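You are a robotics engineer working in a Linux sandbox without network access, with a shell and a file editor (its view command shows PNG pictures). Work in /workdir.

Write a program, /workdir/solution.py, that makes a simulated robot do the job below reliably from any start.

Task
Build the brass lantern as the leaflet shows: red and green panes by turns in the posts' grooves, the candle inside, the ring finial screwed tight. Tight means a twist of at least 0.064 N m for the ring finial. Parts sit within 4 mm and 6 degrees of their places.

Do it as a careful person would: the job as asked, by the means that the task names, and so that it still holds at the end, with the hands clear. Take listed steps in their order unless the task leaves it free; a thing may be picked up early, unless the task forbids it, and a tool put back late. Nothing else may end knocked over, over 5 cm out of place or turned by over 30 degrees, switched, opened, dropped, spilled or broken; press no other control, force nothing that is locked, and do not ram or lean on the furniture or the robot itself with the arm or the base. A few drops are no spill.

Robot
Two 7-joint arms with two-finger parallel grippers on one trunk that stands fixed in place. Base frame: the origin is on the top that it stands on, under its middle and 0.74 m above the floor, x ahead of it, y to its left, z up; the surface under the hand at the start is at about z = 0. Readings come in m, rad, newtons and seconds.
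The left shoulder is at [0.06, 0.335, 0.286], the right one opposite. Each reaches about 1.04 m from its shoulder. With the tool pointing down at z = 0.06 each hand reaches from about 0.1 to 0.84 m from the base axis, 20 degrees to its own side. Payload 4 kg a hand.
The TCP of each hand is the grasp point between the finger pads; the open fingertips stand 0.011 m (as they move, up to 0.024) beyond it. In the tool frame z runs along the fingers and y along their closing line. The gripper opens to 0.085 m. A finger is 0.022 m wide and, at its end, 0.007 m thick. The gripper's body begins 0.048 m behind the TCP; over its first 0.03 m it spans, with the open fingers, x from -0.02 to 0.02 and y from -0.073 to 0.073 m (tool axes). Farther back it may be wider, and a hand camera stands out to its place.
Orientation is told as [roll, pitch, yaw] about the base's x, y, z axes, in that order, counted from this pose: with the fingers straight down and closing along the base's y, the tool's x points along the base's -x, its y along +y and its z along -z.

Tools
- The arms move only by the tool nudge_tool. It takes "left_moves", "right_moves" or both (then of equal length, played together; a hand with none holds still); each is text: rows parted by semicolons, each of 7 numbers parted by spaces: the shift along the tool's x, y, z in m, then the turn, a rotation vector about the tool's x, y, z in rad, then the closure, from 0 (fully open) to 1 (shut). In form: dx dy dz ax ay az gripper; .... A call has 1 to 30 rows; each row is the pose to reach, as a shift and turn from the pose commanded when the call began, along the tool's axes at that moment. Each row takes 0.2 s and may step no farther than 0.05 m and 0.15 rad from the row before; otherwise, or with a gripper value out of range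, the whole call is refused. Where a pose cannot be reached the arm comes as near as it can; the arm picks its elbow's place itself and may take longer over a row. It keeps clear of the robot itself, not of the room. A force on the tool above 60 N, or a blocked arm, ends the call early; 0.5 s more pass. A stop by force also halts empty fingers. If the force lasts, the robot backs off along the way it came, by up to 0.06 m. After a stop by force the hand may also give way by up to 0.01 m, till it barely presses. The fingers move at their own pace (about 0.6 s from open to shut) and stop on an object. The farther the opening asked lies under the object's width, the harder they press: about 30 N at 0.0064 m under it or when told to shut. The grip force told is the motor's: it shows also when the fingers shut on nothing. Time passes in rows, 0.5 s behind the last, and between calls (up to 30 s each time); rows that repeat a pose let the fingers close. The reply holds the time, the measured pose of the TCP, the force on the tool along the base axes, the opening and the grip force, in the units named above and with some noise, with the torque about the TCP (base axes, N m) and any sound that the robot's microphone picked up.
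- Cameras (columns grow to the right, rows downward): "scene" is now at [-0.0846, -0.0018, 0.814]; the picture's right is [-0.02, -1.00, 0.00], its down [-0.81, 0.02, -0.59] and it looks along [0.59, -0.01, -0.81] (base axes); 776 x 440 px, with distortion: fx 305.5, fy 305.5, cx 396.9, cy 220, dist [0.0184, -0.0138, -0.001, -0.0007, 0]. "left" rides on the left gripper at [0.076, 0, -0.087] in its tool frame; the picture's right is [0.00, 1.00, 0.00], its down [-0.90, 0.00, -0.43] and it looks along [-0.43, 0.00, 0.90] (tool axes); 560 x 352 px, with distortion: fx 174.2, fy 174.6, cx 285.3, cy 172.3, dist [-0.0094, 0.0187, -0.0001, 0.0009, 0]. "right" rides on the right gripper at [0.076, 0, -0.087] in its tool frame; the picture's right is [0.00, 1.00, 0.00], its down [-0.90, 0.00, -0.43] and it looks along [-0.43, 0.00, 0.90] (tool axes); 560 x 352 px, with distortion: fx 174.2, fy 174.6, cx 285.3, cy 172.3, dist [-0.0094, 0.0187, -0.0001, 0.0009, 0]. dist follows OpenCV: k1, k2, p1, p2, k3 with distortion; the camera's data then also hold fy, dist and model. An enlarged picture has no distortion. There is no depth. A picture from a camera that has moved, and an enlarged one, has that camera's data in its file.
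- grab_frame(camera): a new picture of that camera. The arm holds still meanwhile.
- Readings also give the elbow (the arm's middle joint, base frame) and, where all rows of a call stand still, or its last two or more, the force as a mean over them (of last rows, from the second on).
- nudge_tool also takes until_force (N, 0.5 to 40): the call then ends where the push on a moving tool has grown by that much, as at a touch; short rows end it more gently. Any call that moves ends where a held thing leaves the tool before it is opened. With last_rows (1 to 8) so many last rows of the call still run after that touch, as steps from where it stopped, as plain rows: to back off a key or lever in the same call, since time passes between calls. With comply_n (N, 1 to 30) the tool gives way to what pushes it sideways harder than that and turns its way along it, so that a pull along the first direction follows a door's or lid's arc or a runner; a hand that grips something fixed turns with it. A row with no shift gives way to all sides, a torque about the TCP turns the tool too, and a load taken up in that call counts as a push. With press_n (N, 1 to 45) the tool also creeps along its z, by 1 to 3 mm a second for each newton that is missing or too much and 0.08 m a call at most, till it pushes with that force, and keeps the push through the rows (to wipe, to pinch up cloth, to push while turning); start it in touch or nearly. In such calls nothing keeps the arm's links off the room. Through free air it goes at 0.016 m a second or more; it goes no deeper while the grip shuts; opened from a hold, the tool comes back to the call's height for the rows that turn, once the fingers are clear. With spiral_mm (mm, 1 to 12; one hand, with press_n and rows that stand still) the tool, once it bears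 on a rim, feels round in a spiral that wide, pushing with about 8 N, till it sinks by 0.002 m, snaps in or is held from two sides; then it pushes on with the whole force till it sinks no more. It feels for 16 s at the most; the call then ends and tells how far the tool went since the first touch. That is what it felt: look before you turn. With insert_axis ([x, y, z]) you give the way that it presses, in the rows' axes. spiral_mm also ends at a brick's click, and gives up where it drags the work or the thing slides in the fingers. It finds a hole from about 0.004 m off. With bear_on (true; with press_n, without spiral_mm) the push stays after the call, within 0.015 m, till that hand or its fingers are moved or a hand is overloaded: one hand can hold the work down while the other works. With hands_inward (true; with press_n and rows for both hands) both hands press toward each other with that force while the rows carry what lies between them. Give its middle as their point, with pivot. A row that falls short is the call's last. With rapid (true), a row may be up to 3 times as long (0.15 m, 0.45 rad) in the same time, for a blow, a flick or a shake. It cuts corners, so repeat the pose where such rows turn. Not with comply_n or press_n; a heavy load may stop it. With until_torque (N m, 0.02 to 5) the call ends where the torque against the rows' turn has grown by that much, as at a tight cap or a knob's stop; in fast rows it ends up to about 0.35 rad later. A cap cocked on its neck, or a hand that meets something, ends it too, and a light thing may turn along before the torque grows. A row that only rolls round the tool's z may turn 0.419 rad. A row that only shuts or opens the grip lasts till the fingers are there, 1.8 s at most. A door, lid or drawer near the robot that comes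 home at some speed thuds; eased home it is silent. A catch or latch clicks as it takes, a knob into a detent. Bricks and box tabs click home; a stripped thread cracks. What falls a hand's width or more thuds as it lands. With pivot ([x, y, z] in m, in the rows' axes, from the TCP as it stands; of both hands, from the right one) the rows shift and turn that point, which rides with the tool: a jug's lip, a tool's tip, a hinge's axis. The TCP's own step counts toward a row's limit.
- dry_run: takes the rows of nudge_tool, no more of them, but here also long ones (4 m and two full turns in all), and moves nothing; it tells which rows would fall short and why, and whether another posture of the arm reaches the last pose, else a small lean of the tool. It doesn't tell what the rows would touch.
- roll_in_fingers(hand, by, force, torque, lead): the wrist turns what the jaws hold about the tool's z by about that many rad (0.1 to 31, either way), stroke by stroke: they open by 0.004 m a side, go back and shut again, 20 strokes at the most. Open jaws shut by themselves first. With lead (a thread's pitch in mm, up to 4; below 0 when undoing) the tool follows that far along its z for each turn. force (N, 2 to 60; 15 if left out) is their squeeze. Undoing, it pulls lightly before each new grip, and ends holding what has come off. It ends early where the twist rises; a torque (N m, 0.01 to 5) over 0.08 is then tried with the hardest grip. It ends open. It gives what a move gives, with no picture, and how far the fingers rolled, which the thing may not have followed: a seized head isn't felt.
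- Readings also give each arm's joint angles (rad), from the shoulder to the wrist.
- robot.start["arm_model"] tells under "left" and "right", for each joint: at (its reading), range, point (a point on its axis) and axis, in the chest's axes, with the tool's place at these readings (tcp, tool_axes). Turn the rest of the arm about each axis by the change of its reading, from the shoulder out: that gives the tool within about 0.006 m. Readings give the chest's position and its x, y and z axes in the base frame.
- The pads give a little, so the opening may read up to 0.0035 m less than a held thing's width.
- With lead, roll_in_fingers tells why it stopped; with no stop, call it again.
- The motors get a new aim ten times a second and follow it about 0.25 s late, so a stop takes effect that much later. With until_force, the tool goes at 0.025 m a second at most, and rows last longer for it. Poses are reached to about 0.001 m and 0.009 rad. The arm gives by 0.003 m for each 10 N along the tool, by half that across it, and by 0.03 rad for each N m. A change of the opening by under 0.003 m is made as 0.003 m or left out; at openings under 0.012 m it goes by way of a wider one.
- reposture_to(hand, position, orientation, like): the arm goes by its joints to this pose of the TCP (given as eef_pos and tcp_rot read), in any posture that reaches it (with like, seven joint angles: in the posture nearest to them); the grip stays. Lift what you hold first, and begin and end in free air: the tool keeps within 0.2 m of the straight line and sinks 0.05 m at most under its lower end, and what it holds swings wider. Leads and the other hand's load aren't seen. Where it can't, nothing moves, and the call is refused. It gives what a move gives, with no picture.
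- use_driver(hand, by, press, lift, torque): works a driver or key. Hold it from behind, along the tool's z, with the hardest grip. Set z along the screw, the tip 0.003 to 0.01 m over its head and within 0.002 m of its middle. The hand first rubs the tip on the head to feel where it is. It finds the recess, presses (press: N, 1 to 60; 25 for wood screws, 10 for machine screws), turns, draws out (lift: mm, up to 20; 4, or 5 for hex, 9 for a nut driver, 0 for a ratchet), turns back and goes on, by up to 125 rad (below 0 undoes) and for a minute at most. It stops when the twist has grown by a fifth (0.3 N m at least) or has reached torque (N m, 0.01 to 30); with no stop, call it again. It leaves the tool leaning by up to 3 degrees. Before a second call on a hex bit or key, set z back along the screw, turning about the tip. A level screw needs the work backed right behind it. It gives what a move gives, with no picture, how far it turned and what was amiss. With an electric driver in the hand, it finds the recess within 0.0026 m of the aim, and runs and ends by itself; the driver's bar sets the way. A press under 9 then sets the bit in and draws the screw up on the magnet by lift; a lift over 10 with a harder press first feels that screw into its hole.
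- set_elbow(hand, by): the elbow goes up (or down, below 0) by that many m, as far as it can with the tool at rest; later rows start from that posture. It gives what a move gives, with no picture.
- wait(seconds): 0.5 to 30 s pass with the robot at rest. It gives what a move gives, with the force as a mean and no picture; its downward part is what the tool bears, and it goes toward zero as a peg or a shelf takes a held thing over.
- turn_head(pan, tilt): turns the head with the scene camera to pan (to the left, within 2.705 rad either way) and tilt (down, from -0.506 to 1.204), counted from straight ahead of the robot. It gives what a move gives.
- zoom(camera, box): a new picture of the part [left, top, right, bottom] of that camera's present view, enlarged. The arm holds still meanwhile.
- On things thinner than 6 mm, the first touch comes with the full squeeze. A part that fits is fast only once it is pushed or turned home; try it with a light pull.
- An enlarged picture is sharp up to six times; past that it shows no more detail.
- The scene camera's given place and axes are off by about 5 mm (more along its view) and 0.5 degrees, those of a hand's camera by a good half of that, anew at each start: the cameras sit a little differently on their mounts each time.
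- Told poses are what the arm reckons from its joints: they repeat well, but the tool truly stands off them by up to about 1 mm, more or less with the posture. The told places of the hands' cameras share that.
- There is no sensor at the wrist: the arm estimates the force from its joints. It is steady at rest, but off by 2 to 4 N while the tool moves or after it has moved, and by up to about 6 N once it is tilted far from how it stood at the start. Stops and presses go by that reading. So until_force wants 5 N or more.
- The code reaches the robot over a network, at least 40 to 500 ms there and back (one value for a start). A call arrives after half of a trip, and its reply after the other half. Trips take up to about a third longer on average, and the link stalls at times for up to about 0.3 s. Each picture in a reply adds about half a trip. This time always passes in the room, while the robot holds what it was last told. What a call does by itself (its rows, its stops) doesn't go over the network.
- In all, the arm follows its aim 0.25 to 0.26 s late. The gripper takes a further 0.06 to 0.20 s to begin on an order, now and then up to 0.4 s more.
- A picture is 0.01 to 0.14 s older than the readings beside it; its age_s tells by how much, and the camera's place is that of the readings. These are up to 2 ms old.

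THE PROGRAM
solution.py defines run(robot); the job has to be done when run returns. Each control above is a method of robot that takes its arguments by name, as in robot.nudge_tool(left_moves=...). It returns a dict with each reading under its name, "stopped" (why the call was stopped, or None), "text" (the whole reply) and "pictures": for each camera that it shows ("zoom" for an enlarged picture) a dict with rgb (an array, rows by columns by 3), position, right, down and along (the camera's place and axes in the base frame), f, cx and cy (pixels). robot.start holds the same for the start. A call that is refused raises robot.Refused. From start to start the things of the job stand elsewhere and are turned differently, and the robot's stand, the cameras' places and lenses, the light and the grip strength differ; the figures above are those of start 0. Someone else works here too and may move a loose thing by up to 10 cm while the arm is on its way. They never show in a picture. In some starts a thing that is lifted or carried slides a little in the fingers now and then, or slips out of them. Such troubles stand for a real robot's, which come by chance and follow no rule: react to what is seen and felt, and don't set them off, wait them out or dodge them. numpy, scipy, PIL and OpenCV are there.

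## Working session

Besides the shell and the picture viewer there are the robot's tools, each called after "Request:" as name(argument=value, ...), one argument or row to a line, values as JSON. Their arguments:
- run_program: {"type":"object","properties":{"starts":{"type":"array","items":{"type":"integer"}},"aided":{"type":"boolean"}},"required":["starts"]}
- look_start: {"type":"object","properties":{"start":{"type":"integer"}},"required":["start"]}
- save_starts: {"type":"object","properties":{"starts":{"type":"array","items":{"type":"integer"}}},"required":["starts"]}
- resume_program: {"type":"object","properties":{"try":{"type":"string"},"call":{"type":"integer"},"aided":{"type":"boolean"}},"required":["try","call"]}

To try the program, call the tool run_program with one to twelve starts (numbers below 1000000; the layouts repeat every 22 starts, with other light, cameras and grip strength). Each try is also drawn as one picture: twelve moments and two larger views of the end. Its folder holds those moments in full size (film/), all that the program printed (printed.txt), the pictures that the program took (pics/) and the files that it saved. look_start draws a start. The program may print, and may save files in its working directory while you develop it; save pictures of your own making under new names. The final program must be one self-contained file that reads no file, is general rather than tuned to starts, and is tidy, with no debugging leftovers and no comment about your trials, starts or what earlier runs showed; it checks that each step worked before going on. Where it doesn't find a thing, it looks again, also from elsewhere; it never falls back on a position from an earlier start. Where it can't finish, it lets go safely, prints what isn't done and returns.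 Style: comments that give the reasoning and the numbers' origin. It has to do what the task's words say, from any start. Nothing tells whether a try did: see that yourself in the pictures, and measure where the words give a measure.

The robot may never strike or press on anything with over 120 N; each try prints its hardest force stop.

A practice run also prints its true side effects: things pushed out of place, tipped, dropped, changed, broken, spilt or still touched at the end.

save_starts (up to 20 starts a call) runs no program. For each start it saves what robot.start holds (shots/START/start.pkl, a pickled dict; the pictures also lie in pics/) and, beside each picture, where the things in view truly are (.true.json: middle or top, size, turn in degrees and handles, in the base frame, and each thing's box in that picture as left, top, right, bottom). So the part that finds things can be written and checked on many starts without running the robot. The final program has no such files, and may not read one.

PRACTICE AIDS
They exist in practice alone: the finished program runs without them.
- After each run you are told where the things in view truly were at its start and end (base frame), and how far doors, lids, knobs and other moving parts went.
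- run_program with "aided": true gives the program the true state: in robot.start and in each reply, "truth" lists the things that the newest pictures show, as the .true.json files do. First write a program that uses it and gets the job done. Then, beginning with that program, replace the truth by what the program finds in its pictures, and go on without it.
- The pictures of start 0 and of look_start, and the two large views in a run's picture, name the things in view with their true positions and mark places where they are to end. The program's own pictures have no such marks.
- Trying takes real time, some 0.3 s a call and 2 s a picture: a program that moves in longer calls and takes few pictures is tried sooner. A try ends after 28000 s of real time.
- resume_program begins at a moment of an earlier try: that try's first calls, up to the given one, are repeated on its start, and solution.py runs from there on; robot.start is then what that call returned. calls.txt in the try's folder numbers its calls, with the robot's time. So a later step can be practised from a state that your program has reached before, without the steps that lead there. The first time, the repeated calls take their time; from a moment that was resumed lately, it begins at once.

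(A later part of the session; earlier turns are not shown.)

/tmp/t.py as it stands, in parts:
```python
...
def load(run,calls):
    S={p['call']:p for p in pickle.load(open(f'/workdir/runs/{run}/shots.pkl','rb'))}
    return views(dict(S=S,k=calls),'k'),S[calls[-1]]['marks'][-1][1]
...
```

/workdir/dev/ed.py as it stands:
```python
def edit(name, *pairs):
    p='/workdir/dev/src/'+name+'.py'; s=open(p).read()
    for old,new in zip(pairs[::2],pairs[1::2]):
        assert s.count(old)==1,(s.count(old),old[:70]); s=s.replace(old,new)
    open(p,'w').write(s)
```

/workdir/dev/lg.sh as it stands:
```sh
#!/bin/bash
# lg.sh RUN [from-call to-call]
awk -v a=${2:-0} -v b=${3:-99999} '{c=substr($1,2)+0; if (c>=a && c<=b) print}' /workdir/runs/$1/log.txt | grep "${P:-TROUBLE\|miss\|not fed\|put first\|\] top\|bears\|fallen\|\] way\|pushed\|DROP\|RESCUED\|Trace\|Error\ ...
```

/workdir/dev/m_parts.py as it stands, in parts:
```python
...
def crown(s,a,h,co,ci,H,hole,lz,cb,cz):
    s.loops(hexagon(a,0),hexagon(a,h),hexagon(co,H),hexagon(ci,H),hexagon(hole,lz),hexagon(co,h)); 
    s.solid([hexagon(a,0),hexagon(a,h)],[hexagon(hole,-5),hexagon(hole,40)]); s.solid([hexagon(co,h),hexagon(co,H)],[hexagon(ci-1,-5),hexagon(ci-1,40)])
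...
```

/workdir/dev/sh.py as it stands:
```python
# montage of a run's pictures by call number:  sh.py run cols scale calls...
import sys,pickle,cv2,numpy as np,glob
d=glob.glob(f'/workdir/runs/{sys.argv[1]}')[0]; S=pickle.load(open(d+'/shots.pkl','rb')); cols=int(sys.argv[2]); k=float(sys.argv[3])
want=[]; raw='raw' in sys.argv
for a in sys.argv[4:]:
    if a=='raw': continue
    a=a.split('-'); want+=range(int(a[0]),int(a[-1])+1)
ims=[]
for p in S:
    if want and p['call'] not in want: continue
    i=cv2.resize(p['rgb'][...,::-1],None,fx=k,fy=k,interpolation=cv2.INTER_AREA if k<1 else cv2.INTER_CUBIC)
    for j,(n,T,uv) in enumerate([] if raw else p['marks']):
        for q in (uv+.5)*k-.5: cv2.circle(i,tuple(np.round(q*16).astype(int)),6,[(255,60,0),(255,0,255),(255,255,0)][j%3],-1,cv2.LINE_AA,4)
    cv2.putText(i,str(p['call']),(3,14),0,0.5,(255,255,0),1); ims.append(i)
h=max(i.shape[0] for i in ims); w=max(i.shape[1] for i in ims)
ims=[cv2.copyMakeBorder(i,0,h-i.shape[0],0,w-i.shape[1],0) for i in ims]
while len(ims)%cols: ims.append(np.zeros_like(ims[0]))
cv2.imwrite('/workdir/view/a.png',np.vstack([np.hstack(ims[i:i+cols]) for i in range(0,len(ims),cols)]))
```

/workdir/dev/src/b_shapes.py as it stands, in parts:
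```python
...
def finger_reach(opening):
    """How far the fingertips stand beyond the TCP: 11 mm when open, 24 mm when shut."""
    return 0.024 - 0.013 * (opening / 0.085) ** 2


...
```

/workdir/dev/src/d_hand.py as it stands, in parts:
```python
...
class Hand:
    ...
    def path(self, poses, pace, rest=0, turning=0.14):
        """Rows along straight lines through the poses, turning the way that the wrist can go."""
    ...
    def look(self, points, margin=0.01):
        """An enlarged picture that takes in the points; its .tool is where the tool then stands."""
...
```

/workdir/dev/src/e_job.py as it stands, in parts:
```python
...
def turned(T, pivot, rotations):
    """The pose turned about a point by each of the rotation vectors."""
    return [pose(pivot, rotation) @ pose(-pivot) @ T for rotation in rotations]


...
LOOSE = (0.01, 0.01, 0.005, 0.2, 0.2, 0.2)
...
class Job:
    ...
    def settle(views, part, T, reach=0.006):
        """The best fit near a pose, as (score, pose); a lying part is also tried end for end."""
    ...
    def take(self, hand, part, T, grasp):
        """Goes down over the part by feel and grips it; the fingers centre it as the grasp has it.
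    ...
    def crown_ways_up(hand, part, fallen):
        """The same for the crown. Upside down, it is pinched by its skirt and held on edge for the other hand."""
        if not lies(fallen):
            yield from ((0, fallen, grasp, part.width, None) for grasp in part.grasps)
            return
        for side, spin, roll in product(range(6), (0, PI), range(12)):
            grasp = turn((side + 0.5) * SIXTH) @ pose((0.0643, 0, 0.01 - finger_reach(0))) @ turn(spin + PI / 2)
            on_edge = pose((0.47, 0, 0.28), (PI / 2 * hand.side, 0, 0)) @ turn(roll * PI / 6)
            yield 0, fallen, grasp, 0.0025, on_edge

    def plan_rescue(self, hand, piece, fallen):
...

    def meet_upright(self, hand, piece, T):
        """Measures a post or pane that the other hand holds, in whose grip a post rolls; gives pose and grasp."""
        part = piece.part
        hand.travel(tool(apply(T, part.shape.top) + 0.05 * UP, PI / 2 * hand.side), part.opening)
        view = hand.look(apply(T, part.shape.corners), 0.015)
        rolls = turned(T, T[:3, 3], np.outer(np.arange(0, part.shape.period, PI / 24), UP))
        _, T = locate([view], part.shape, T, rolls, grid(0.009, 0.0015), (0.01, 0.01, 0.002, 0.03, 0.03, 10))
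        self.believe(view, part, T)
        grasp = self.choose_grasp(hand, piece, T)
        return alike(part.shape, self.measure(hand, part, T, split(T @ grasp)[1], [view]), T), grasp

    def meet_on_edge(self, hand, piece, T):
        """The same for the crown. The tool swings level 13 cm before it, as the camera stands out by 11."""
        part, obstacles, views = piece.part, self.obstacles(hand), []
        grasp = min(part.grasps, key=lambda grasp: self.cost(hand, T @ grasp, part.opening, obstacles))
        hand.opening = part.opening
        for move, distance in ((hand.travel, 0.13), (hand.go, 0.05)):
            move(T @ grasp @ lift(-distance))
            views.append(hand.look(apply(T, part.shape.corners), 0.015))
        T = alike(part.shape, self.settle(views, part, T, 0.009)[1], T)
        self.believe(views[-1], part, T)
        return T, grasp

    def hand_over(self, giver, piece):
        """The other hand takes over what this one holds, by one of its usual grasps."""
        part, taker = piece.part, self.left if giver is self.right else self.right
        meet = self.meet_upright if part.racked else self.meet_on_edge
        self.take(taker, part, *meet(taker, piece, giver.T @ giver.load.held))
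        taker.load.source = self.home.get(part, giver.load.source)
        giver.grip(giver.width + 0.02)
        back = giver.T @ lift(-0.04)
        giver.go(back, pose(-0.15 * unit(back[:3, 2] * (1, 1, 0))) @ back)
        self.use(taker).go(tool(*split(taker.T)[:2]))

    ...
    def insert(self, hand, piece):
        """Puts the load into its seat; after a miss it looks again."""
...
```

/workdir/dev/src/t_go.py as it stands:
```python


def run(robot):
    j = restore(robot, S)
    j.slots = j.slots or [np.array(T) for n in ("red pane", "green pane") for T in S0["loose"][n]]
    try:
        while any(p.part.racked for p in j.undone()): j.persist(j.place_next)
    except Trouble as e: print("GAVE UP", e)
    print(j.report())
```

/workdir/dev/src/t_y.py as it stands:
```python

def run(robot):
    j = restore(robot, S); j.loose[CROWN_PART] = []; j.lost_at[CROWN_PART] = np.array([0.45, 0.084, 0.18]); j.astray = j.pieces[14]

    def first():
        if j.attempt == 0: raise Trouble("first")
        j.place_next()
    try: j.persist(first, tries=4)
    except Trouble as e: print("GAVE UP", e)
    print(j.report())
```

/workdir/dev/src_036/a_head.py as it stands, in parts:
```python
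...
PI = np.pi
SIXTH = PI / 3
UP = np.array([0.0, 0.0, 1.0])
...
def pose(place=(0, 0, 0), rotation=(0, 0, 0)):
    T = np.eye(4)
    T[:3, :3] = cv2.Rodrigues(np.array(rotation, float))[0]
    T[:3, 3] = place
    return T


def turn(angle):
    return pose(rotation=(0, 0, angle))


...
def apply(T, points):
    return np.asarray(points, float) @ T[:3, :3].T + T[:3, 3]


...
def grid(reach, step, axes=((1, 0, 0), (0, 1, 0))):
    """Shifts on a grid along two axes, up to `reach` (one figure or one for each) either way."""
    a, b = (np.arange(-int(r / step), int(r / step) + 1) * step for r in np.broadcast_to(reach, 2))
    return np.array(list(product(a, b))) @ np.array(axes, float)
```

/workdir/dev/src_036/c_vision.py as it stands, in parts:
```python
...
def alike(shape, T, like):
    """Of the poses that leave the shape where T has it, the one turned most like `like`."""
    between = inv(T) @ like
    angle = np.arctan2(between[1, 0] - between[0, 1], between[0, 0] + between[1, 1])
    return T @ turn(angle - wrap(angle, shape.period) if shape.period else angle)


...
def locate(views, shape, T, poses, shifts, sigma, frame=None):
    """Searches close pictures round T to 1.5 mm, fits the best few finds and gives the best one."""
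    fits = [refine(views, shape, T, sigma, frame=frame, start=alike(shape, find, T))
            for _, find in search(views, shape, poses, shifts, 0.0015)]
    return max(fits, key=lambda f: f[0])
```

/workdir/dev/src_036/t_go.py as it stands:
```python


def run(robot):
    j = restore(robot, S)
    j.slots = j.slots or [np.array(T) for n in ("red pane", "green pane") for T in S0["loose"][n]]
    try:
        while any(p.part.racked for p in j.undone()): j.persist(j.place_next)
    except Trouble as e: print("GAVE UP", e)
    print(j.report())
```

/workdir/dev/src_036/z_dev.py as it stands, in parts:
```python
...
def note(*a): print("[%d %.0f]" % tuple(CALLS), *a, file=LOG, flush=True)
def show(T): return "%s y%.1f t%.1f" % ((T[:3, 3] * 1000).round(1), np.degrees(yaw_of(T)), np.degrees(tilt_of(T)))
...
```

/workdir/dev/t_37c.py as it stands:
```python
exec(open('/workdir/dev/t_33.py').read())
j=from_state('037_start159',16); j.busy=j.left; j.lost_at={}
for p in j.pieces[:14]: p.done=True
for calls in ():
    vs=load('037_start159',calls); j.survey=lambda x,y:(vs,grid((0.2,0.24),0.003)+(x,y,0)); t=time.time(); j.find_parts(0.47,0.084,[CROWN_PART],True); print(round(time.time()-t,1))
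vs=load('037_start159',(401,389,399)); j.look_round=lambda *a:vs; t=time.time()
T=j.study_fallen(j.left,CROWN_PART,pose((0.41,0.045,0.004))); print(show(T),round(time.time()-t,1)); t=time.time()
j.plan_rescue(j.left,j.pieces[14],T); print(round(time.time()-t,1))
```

```bash
cd /workdir; P='.' W=170 dev/lg.sh 039_start159 | grep -v "STATE\|   T \|see [prg]"; python3 dev/sh.py 039_start159 4 0.55 0-99
```

```text
[2 0] TROUBLE first
[3 734]    . nudge l [0.4916 0.0237 0.33  ] F [-0.1, 0.6, 1.0] M [-0.1, -0.12, -0.05] w 0.0848 q7 -0.689  
[5 736]    . nudge l [0.4421 0.1432 0.3297] F [0.0, 0.2, 0.5] M [-0.03, -0.04, -0.04] w 0.0852 q7 -0.499  
[6 736] survey crown [(0.68, '[415.6  45.9  42.3] y165.0 t165.0')]
[7 756]    . nudge l [0.4203 0.0643 0.199 ] F [0.1, 1.6, 1.8] M [-0.29, -0.01, -0.05] w 0.0852 q7 -2.162  
[9 760]    . nudge l [0.4375 0.0347 0.2004] F [0.4, 1.4, 1.8] M [-0.31, 0.11, -0.03] w 0.0848 q7 -0.353  
[11 765]    . nudge l [0.4036 0.0343 0.1999] F [0.7, 1.5, -0.6] M [-0.25, 0.12, -0.04] w 0.0848 q7 1.386  
[12 765] fallen crown 0.53 mid [417.   44.6  27.2] [ 0.26 -0.24 -0.94] [-0.93  0.19 -0.31]
[12 765] way 0.95 0.0025 [470.   71.2  64.5] y-75.0 t159.4 held [-0.  64.3 14. ] y120.0 t0.0 end [525.7  14.  247.8] y0.0 t90.0 True
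[14 789]    . nudge l [0.4632 0.0776 0.0918] F [1.1, 1.6, 0.8] M [-0.26, 0.15, -0.16] w 0.0175 q7 0.051  
[15 792]    . nudge l [0.4722 0.0703 0.0643] F [1.5, 2.2, 0.9] M [-0.31, 0.32, -0.09] w 0.0175 q7 -0.01  
[16 794]    . nudge l [0.4713 0.07   0.0649] F [-0.2, 2.9, 2.4] M [-0.29, 0.54, -0.15] w 0.0048 q7 -0.002  
[16 794] gripped 0.0048 [469.7  70.8  64.9] y-75.2 t159.5
[17 795]    . nudge l [0.4718 0.0701 0.0644] F [1.9, 2.6, 0.7] M [-0.33, 0.36, -0.25] w 0.0179 q7 -0.012  
[18 796]    . nudge l [0.4718 0.07   0.0657] F [1.9, 2.6, 1.1] M [-0.35, 0.3, -0.29] w 0.0179 q7 -0.01  
[19 797]    . nudge l [0.4713 0.0697 0.0662] F [1.3, 2.4, 2.7] M [-0.35, 0.54, -0.31] w 0.0048 q7 -0.002  
[19 797] gripped 0.0048 [469.7  70.5  66.2] y-75.0 t159.3
[20 798]    . nudge l [0.4715 0.07   0.0655] F [2.2, 1.9, 0.8] M [-0.25, 0.36, -0.3] w 0.0179 q7 -0.01  
[21 799]    . nudge l [0.4718 0.0697 0.068 ] F [1.8, 1.8, 1.2] M [-0.25, 0.39, -0.36] w 0.0179 q7 -0.007  
[22 801]    . nudge l [0.4717 0.0695 0.0682] F [1.4, 1.1, 1.7] M [-0.23, 0.49, -0.34] w 0.004 q7 -0.003  
[22 801] gripped 0.004 [470.1  70.3  68.2] y-74.9 t159.2
[23 806]    . nudge l [0.5292 0.0171 0.2491] F [5.3, 0.6, -0.9] M [0.03, 0.31, -0.8] w 0.0029 q7 1.576  
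[24 811]    . nudge r [ 0.4692 -0.1585  0.2788] F [-2.5, 0.8, -0.7] M [0.24, -0.1, -0.28] w 0.0852 q7 1.073  
[26 813]    . nudge r [ 0.4682 -0.0786  0.2788] F [-3.7, -2.7, 0.9] M [0.13, -0.11, -0.14] w 0.0852 q7 1.077  
[27 813] believe crown 0.13 tint 0.69 [478.7 -25.3 278.4] y179.6 t84.8 [0.01 1.   0.09]
[27 813] TROUBLE the crown is not where it was seen
[28 820]    . nudge r [ 0.448  -0.449   0.3304] F [-0.3, 0.6, -0.5] M [0.05, -0.12, -0.02] w 0.0848 q7 0.108  
[29 821]    . nudge l [0.5289 0.0167 0.2485] F [5.4, -0.4, -0.7] M [0.06, 0.31, -0.73] w 0.0029 q7 1.576  
[30 823]    . nudge l [0.5292 0.0166 0.2481] F [2.1, 1.2, 1.2] M [-0.06, 0.43, -0.22] w 0.0 q7 0.941 stopped in row 7 (left hand): the held thing left the tool; the comma
[30 823] TROUBLE the crown slipped out of the fingers
[31 827]    . nudge l [ 0.4643 -0.0262  0.2305] F [0.6, 1.0, 0.5] M [-0.15, 0.04, -0.06] w 0.0848 q7 -0.782  
[32 827] see base 0.52 top [-0.  -0.5 -0. ] [ 0.  -0.  -0.2]
[32 827] see cup 0.66 top [-0.4  0.3 -0.6] [-0.2  0.1  0. ]
[32 827] see candle 0.85 top [-0.2  0.3  1.2] [-0.   0.1  0. ]
[33 830]    . nudge l [0.4726 0.0043 0.1835] F [0.3, 1.4, 1.3] M [-0.28, -0.01, 0.1] w 0.0848 q7 -0.73  
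[35 832]    . nudge l [ 0.4707 -0.0576  0.1841] F [0.0, 0.3, 1.2] M [-0.12, -0.06, 0.03] w 0.0848 q7 -0.812  
[37 837]    . nudge l [0.4526 0.4482 0.3315] F [-0.6, 1.3, 0.9] M [-0.34, -0.14, 0.04] w 0.0848 q7 0.325  
[38 841]    . nudge r [ 0.4879 -0.0876  0.3304] F [0.8, -2.4, -2.0] M [0.39, 0.07, -0.11] w 0.0848 q7 -0.787  
[40 843]    . nudge r [0.439  0.0346 0.3292] F [0.1, -1.8, -0.4] M [0.25, -0.14, -0.07] w 0.0848 q7 -1.025  
[41 843] survey crown [(0.84, '[ 482.2 -235.7    4. ] y28.0 t0.0')]
[42 860]    . nudge r [ 0.4814 -0.2533  0.2006] F [-0.8, -1.3, -0.4] M [0.29, -0.2, 0.07] w 0.0852 q7 -1.887  
[44 865]    . nudge r [ 0.4974 -0.2265  0.1995] F [-0.2, -1.9, -1.0] M [0.32, -0.1, -0.11] w 0.0848 q7 -0.127  
[46 869]    . nudge r [ 0.4633 -0.2251  0.1995] F [0.8, -1.5, -1.4] M [0.26, 0.08, -0.04] w 0.0848 q7 1.578  
[47 869] fallen crown 0.63 mid [ 483.1 -233.    26. ] [-0.01  0.    1.  ] [0.88 0.47 0.  ]
[48 894]    . nudge r [ 0.4107 -0.27    0.1903] F [-0.5, -1.2, -0.5] M [0.26, -0.17, 0.05] w 0.0848 q7 -0.093  
[49 894] believe crown 0.73 tint 0.94 [ 483.1 -232.7   11.5] y27.8 t0.3 [-0. -0.  1.]
[50 896]    . nudge r [ 0.4806 -0.2314  0.0834] F [0.1, -0.5, -1.0] M [0.07, -0.11, -0.12] w 0.0848 q7 -0.328  
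[51 896] believe crown 0.63 tint 1.0 [ 482.9 -232.8   12.1] y27.7 t0.1 [ 0. -0.  1.]
[52 898]    . nudge r [ 0.482  -0.2326  0.0704] F [-0.5, -1.2, -0.9] M [0.22, -0.18, 0.06] w 0.0852 q7 -0.328  
[53 900]    . nudge r [ 0.4813 -0.2328  0.0411] F [-0.1, -0.5, 0.0] M [0.08, -0.08, -0.14] w 0.0848 q7 -0.38  
[54 902]    . nudge r [ 0.4814 -0.2328  0.0416] F [-0.7, -0.8, 0.2] M [0.15, -0.22, -0.01] w 0.08 q7 -0.38  
[54 902] gripped 0.08 [ 483.  -233.1   41.6] y27.5 t179.7
[55 905]    . nudge r [ 0.4502 -0.0684  0.1736] F [-0.1, 0.1, -1.5] M [0.05, -0.13, -0.04] w 0.08 q7 -0.513  
[56 905] held 0.6 [0.2 0.2 0.4] [-0.1 -0.1  0.1]
[56 905] held 0.61 [0.1 0.2 0.7] [-0.1 -0.3  0.1]
[57 907]    . nudge r [ 0.5255 -0.027   0.1675] F [1.3, -0.6, -1.8] M [0.18, 0.08, -0.12] w 0.08 q7 -0.45  
[58 910]    . nudge r [ 0.5251 -0.0266  0.1495] F [1.5, -0.7, 0.6] M [0.0, 0.06, 0.05] w 0.08 q7 -0.466 stopped in row 11 (right hand): the force on the tool changed by a
[58 910] put crown [0.4 0.7 0. ]
[59 911]    . nudge r [ 0.5238 -0.0277  0.1495] F [2.0, -0.4, -0.6] M [0.21, 0.18, 0.01] w 0.0852 q7 -0.466  
[60 913]    . nudge r [ 0.5249 -0.0275  0.2021] F [1.1, 0.3, 0.0] M [0.04, 0.19, -0.01] w 0.0852 q7 -0.422  
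[61 913] see crown 0.66 top [-0.9 -0.2 -0.1] [ 0.  0. -0.]
[61 913] end real 350 cpu 72
```

View /workdir/view/a.png

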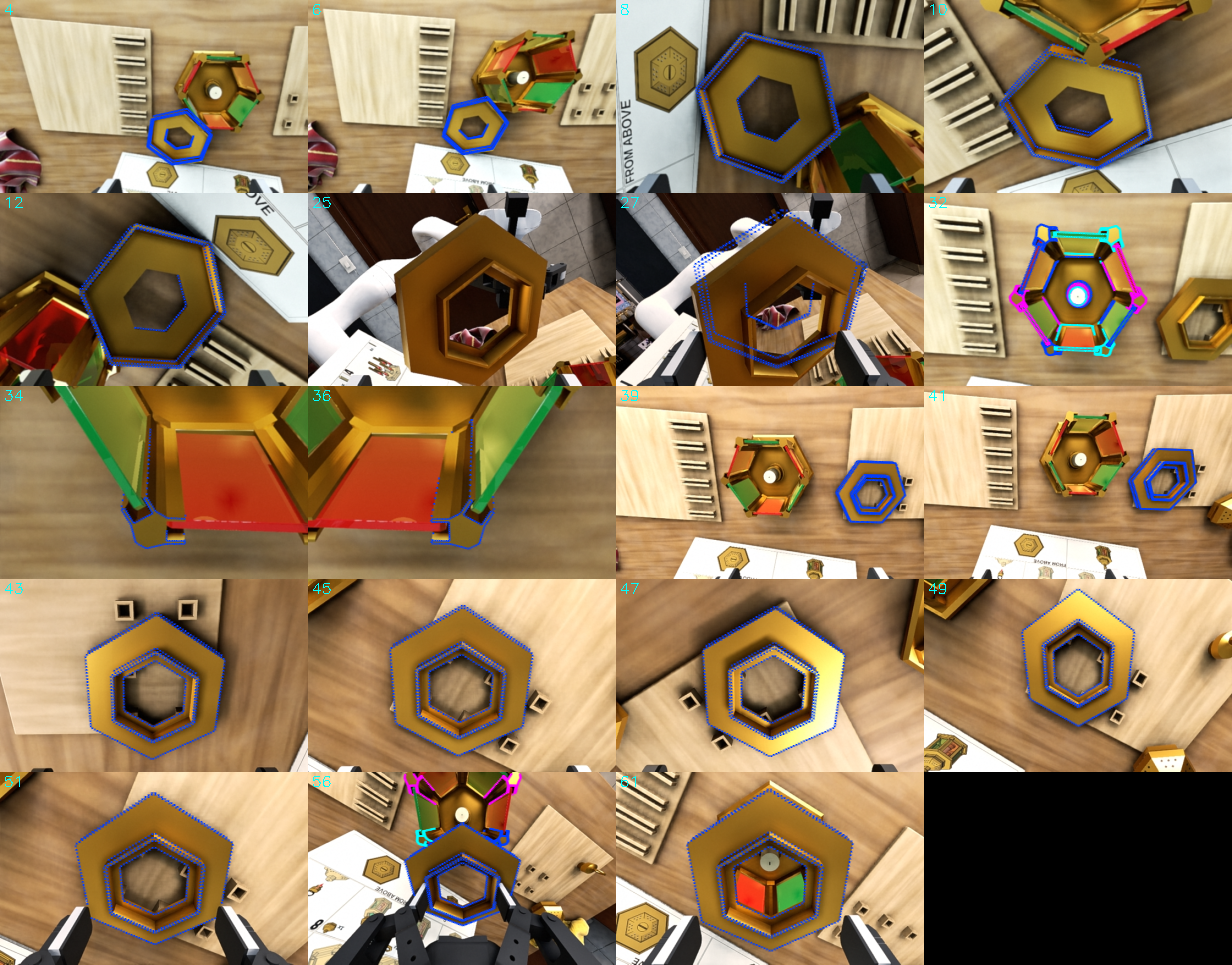

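```bash
cd /workdir; cat > /tmp/e4.py <<'EOF'
import sys; sys.path.insert(0,'/workdir/dev'); from ed import edit
edit('e_job',
'''        """The same for the crown. Upside down, it is pinched by its skirt and held on edge for the other hand."""
''','''        """The same for the crown. Upside down, it is pinched by its skirt, from which it hangs for the other hand."""
''',
'''        for side, spin, roll in product(range(6), (0, PI), range(12)):
            grasp = turn((side + 0.5) * SIXTH) @ pose((0.0643, 0, 0.01 - finger_reach(0))) @ turn(spin + PI / 2)
            on_edge = pose((0.47, 0, 0.28), (PI / 2 * hand.side, 0, 0)) @ turn(roll * PI / 6)
            yield 0, fallen, grasp, 0.0025, on_edge
''','''        hanging = pose((0.47, 0, 0.26), (PI / 2 * hand.side, 0, 0)) @ turn(PI / 2 * hand.side)
        for side, spin in product((np.arange(6) + 0.5) * SIXTH, (PI / 2, -PI / 2)):
            grasp = turn(side) @ pose((0.064, 0, 0.01 - finger_reach(0))) @ turn(spin)
            yield 0, fallen, grasp, 0.004, hanging @ turn(-side)
''',
'''    def meet_upright(self, hand, piece, T):
        """Measures a post or pane that the other hand holds, in whose grip a post rolls; gives pose and grasp."""
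        part = piece.part
''','''    def meet_upright(self, hand, piece, giver):
        """Measures a post or pane that the other hand holds, in whose grip a post rolls; gives pose and grasp."""
        part, T = piece.part, giver.T @ giver.load.held
''',
'''    def meet_on_edge(self, hand, piece, T):
        """The same for the crown. The tool swings level 13 cm before it, as the camera stands out by 11."""
        part, obstacles, views = piece.part, self.obstacles(hand), []
''','''    def meet_hanging(self, hand, piece, giver):
        """The same for the crown, which sags. The tool swings level 13 cm before it, as its camera stands out by 11."""
        part, T, obstacles, views = piece.part, giver.T @ giver.load.held, self.obstacles(hand), []
''',
'''            views.append(hand.look(apply(T, part.shape.corners), 0.015))
        T = alike(part.shape, self.settle(views, part, T, 0.009)[1], T)
''','''            views.append(hand.look(apply(T, part.shape.corners), 0.025))
            plane = T[:3, :2].T
            sagged = turned(T, apply(giver.T, finger_reach(0) * UP), grid(0.31, 0.05, plane))
            _, T = locate(views, part.shape, T, sagged, grid(0.008, 0.002, plane), LOOSE)
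            note("hangs", round(_, 2), show(T), T[:3, 2].round(2))
''',
'''        meet = self.meet_upright if part.racked else self.meet_on_edge
        self.take(taker, part, *meet(taker, piece, giver.T @ giver.load.held))
''','''        meet = self.meet_upright if part.racked else self.meet_hanging
        self.take(taker, part, *meet(taker, piece, giver))
''')
EOF
python3 /tmp/e4.py; python3 dev/t_37c.py;  python3 dev/mk.py t_y.py S=037_start159:327 && dev/build.sh t_gen.py
```

```text
    fallen crown 0.55 mid [417.1  44.5  26.8] [ 0.26 -0.24 -0.94] [-0.93  0.19 -0.31]
[413.6  47.8  39.5] y168.4 t159.3 28.4
    way 1.07 0.004 [393.8  -9.7  63.9] y-11.6 t159.3 held [ -0. -64.  14.] y-180.0 t0.0 end [470.  14. 324.] y0.0 t90.0 True
0.1
```

Request:
resume_program(
  try="037_start159",
  call=327,
)

```text
start 159: the program ran to its end; ended at 838 s after 35 calls; force stops 0; side effects: none; picture: runs/040_start159/film.png
truly, at the start (base frame, m): lantern base middle [0.525, -0.027, 0.013], turned 30.0 degrees; grooved post middle [0.451, -0.31, 0.067], turned 0.0 degrees; grooved post middle [0.451, -0.257, 0.067], turned 0.0 degrees; grooved post middle [0.451, -0.204, 0.067], turned 0.0 degrees; grooved post middle [0.507, -0.31, 0.067], turned 0.0 degrees; grooved post middle [0.507, -0.257, 0.067], turned 0.0 degrees; grooved post middle [0.507, -0.204, 0.067], turned 0.0 degrees; red pane middle [0.613, 0.136, 0.058], turned 86.0 degrees; green pane middle [0.543, 0.141, 0.058], turned 86.0 degrees; red pane middle [0.578, 0.139, 0.058], turned 86.0 degrees; green pane middle [0.473, 0.145, 0.058], turned 86.0 degrees; red pane middle [0.438, 0.147, 0.058], turned 86.0 degrees; green pane middle [0.508, 0.143, 0.058], turned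 86.0 degrees; candle cup middle [0.651, -0.378, 0.019], turned -81.0 degrees; lantern candle middle [0.68, -0.299, 0.01], turned 90.0 degrees; lantern crown middle [0.45, 0.325, 0.02], turned -172.0 degrees
truly, at the end (base frame, m): lantern base middle [0.525, -0.027, 0.013], turned 30.0 degrees; grooved post middle [0.577, 0.002, 0.071], turned 30.0 degrees; grooved post middle [0.525, 0.033, 0.071], turned 91.0 degrees; grooved post middle [0.473, -0.057, 0.072], turned -151.0 degrees; grooved post middle [0.577, -0.058, 0.071], turned -31.0 degrees; grooved post middle [0.474, 0.003, 0.072], turned 149.0 degrees; grooved post middle [0.525, -0.087, 0.072], turned -90.0 degrees; red pane middle [0.552, -0.074, 0.076], turned 31.0 degrees; green pane middle [0.578, -0.028, 0.076], turned 88.0 degrees; red pane middle [0.472, -0.027, 0.076], turned 88.0 degrees; green pane middle [0.499, 0.019, 0.076], turned 31.0 degrees; red pane middle [0.553, 0.018, 0.076], turned 151.0 degrees; green pane middle [0.499, -0.074, 0.076], turned 149.0 degrees; candle cup middle [0.525, -0.026, 0.026], turned -74.0 degrees; lantern candle middle [0.525, -0.026, 0.049], turned -72.0 degrees; lantern crown middle [0.526, -0.027, 0.134], turned 89.0 degrees
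Trouble: first.
Not done. Not in place: 1 x roof, 1 x finial.
```

```bash
cd /workdir; P='.' W=150 dev/lg.sh 040_start159 | grep -v "STATE\|   T \|see [prg]" | tail -32; python3 dev/sh.py 040_start159 3 0.6 14-99
```

```text
[9 761]    . nudge l [0.4375 0.0345 0.2002] F [0.7, 2.4, 1.4] M [-0.47, 0.08, -0.02] w 0.0852 q7 -0.353  
[11 765]    . nudge l [0.4038 0.0355 0.1995] F [0.1, 1.4, 1.0] M [-0.18, 0.02, -0.05] w 0.0848 q7 1.398  
[12 765] fallen crown 0.52 mid [416.9  44.4  27.3] [ 0.26 -0.24 -0.94] [-0.93  0.19 -0.31]
[12 765] way 1.07 0.004 [393.6  -9.8  64.5] y-11.6 t159.4 held [ -0. -64.  14.] y-180.0 t0.0 end [470.  14. 324.] y0.0 t90.0 True
[14 793]    . nudge l [ 0.3867 -0.0032  0.0926] F [0.8, 1.7, -0.4] M [-0.37, 0.07, -0.12] w 0.0189 q7 -1.173  
[15 796]    . nudge l [ 0.3954 -0.0103  0.0644] F [1.3, 2.7, 1.1] M [-0.36, 0.2, -0.18] w 0.0189 q7 -1.21  
[16 797]    . nudge l [ 0.3952 -0.0099  0.0648] F [0.1, 3.4, 2.0] M [-0.16, 0.18, -0.05] w 0.0048 q7 -1.211  
[16 797] gripped 0.0048 [393.6  -9.3  64.8] y-11.7 t159.6
[17 803]    . nudge l [0.4722 0.0151 0.3229] F [5.3, 0.3, -1.5] M [-0.15, 0.39, -0.73] w 0.004 q7 1.063  
[18 807]    . nudge r [ 0.4698 -0.1579  0.261 ] F [-1.3, 0.6, -0.3] M [0.27, 0.06, -0.09] w 0.0848 q7 1.061  
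[19 807] hangs 0.73 [472.8 -14.7 261.1] y-179.0 t76.4 [ 0.02 -0.97  0.23]
[20 810]    . nudge r [ 0.4726 -0.092   0.278 ] F [-2.3, 0.6, -1.6] M [0.38, -0.14, -0.21] w 0.0852 q7 0.904  
[21 810] hangs 0.65 [473.  -14.9 261.2] y-179.2 t76.2 [ 0.01 -0.97  0.24]
[21 810] believe crown 0.6 tint 1.0 [473.  -14.9 261.2] y-179.2 t76.2 [ 0.01 -0.97  0.24]
[22 813]    . nudge r [ 0.4723 -0.0727  0.275 ] F [-2.1, -0.7, -0.5] M [0.19, -0.09, -0.05] w 0.0848 q7 0.899  
[23 815]    . nudge r [ 0.4717 -0.0425  0.2679] F [-2.2, -0.7, -0.8] M [0.23, -0.19, -0.15] w 0.0848 q7 0.895  
[24 817]    . nudge r [ 0.4721 -0.0428  0.2678] F [-2.0, -0.2, -0.3] M [0.11, -0.22, -0.15] w 0.08 q7 0.892  
[24 817] gripped 0.08 [473.5 -43.1 267.8] y23.2 t103.8
[25 818]    . nudge l [0.4719 0.0146 0.324 ] F [5.4, -0.1, 0.0] M [-0.18, 0.39, -0.77] w 0.0241 q7 1.059  
[26 820]    . nudge l [0.472  0.2047 0.3232] F [6.3, 0.2, 0.7] M [0.08, 0.37, -0.89] w 0.0241 q7 0.874  
[27 825]    . nudge l [0.4527 0.4486 0.3289] F [0.7, 0.5, 0.6] M [-0.17, 0.1, -0.05] w 0.0852 q7 0.244  
[28 828]    . nudge r [ 0.472  -0.0426  0.2686] F [-0.1, -1.2, -2.1] M [0.15, -0.04, -0.07] w 0.08 q7 0.099  
[29 830]    . nudge r [ 0.4521 -0.071   0.1735] F [-0.3, -0.9, -0.9] M [0.23, -0.15, 0.03] w 0.08 q7 -0.415  
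[30 830] held 0.58 [-0.1  0.2 -0.1] [-0.   0.3 -0. ]
[30 830] held 0.6 [ 0.1  0.1 -0.4] [-0.1  0.9 -0.1]
[31 832]    . nudge r [ 0.526  -0.0279  0.167 ] F [0.8, -0.9, -2.2] M [0.28, -0.06, -0.05] w 0.08 q7 -0.375  
[32 835]    . nudge r [ 0.5267 -0.0271  0.1482] F [-0.2, -2.4, -1.2] M [0.48, -0.08, 0.02] w 0.08 q7 -0.382 stopped in row 12 (right hand): the force 
[32 835] put crown [ 0.6  0.9 -0.7]
[33 836]    . nudge r [ 0.5267 -0.027   0.1482] F [0.2, -2.8, -2.0] M [0.54, -0.03, -0.11] w 0.0852 q7 -0.382  
[34 838]    . nudge r [ 0.5259 -0.028   0.2019] F [0.1, -1.4, -1.3] M [0.21, -0.11, 0.03] w 0.0852 q7 -0.349  
[35 838] see crown 0.63 top [0.6 0.9 0. ] [-0.  -0.1 -0.1]
[35 838] end real 200 cpu 39
```

View /workdir/view/a.png

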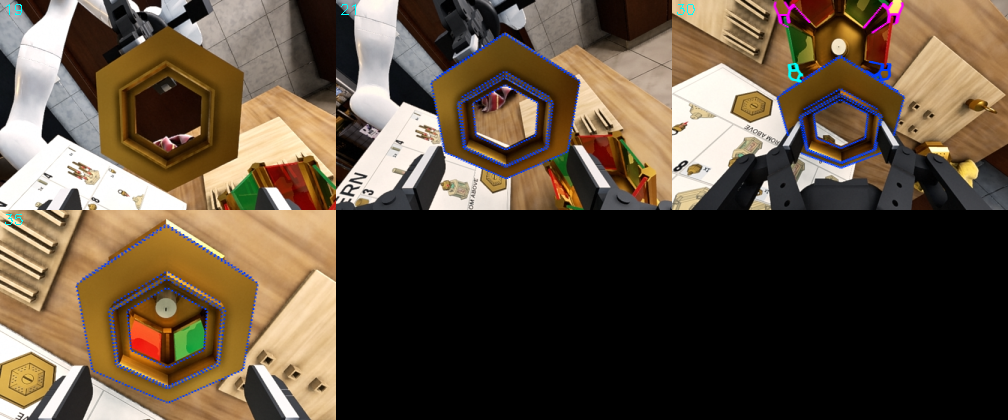

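```bash
cd /workdir; ls; ls dev dev/src; wc -l dev/src/*; df -h /workdir | tail -1; ls runs | tail -20
```

```text
dev
pics
runs
shots
solution.py
start0
view
dev:
build.sh
cal0.py
cal7.pkl
core.py
e_job_old.py
ed.py
ends.py
final.py
final_solution.py
hand.py
lg.sh
lib.py
lib0.py
m_base.py
m_base2.py
m_parts.py
mk.py
mont.py
ms.py
sh.py
src
src_018
src_025
src_025b
src_026
src_028
src_029
src_031
src_032
src_033
src_036
t_31.py
t_31b.py
t_33.py
t_37.py
t_37b.py
t_37c.py
t_37d.py
t_cal.py
t_coarse.py
t_fall.py
t_gl.py
t_multi.py
t_pane.py
t_pane2.py
t_pane3.py
t_pane4.py
t_pane5.py
t_pane6.py
t_plan.py
t_plan2.py
t_resc.py
t_scr.py
t_set.py
t_std.py
t_tint.py
vis0.py

dev/src:
a_head.py
b_shapes.py
c_vision.py
d_hand.py
e_job.py
t_a.py
t_data.py
t_drop.py
t_fin.py
t_gen.py
t_go.py
t_ref.py
t_twist.py
t_x.py
t_y.py
z_dev.py
   110 dev/src/a_head.py
   296 dev/src/b_shapes.py
   263 dev/src/c_vision.py
   238 dev/src/d_hand.py
  1278 dev/src/e_job.py
    26 dev/src/t_a.py
    58 dev/src/t_data.py
    68 dev/src/t_drop.py
     8 dev/src/t_fin.py
    11 dev/src/t_gen.py
     9 dev/src/t_go.py
    11 dev/src/t_ref.py
    14 dev/src/t_twist.py
    15 dev/src/t_x.py
    10 dev/src/t_y.py
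    56 dev/src/z_dev.py
  2471 total
/dev/vda        252G  4.8G   77G   6% /
035_start147
035_start149
035_start150
035_start151
036_start139
037_start154
037_start155
037_start156
037_start157
037_start158
037_start159
037_start160
037_start161
037_start162
037_start163
037_start164
037_start165
038_start163
039_start159
040_start159
```

```bash
cd /workdir; cat dev/build.sh; cat dev/final.py; cat dev/mk.py; cat dev/t_go.py; cat dev/lg.sh
```

```text
#!/bin/bash
cd /workdir/dev/src; cat a_head.py b_shapes.py c_vision.py d_hand.py e_job.py $1 z_dev.py > /workdir/solution.py; cd /workdir; python3 -c "import solution"; rm -rf __pycache__ log.txt
import re
src=''.join(open(f'/workdir/dev/src/{n}.py').read() for n in ('a_head','b_shapes','c_vision','d_hand','e_job'))
out=[l for l in src.split('\n') if not re.search(r'(^\s*|: |; )(note|mark|dump)\(',l)]
open('/workdir/dev/final_solution.py','w').write('\n'.join(out))
print(len(src.split('\n'))-len(out),'lines stripped;',len(out),'left')
# mk.py extra.py name=run:call ... → writes dev/src/t_gen.py with the states as literals
import sys,pickle
out=''
for a in sys.argv[2:]:
    n,r=a.split('='); r,c=r.split(':'); out+=f"{n} = {pickle.load(open(f'/workdir/runs/{r}/states.pkl','rb'))[int(c)]!r}\n"
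open('/workdir/dev/src/t_gen.py','w').write(out+open('/workdir/dev/src/'+sys.argv[1]).read())
#!/bin/bash
# lg.sh RUN [from-call to-call]
awk -v a=${2:-0} -v b=${3:-99999} '{c=substr($1,2)+0; if (c>=a && c<=b) print}' /workdir/runs/$1/log.txt | grep "${P:-TROUBLE\|miss\|not fed\|put first\|\] top\|bears\|fallen\|\] way\|pushed\|DROP\|RESCUED\|Trace\|Error\|end real\|DONE}" | cut -c1-${W:-170}cat: dev/t_go.py: No such file or directory
```

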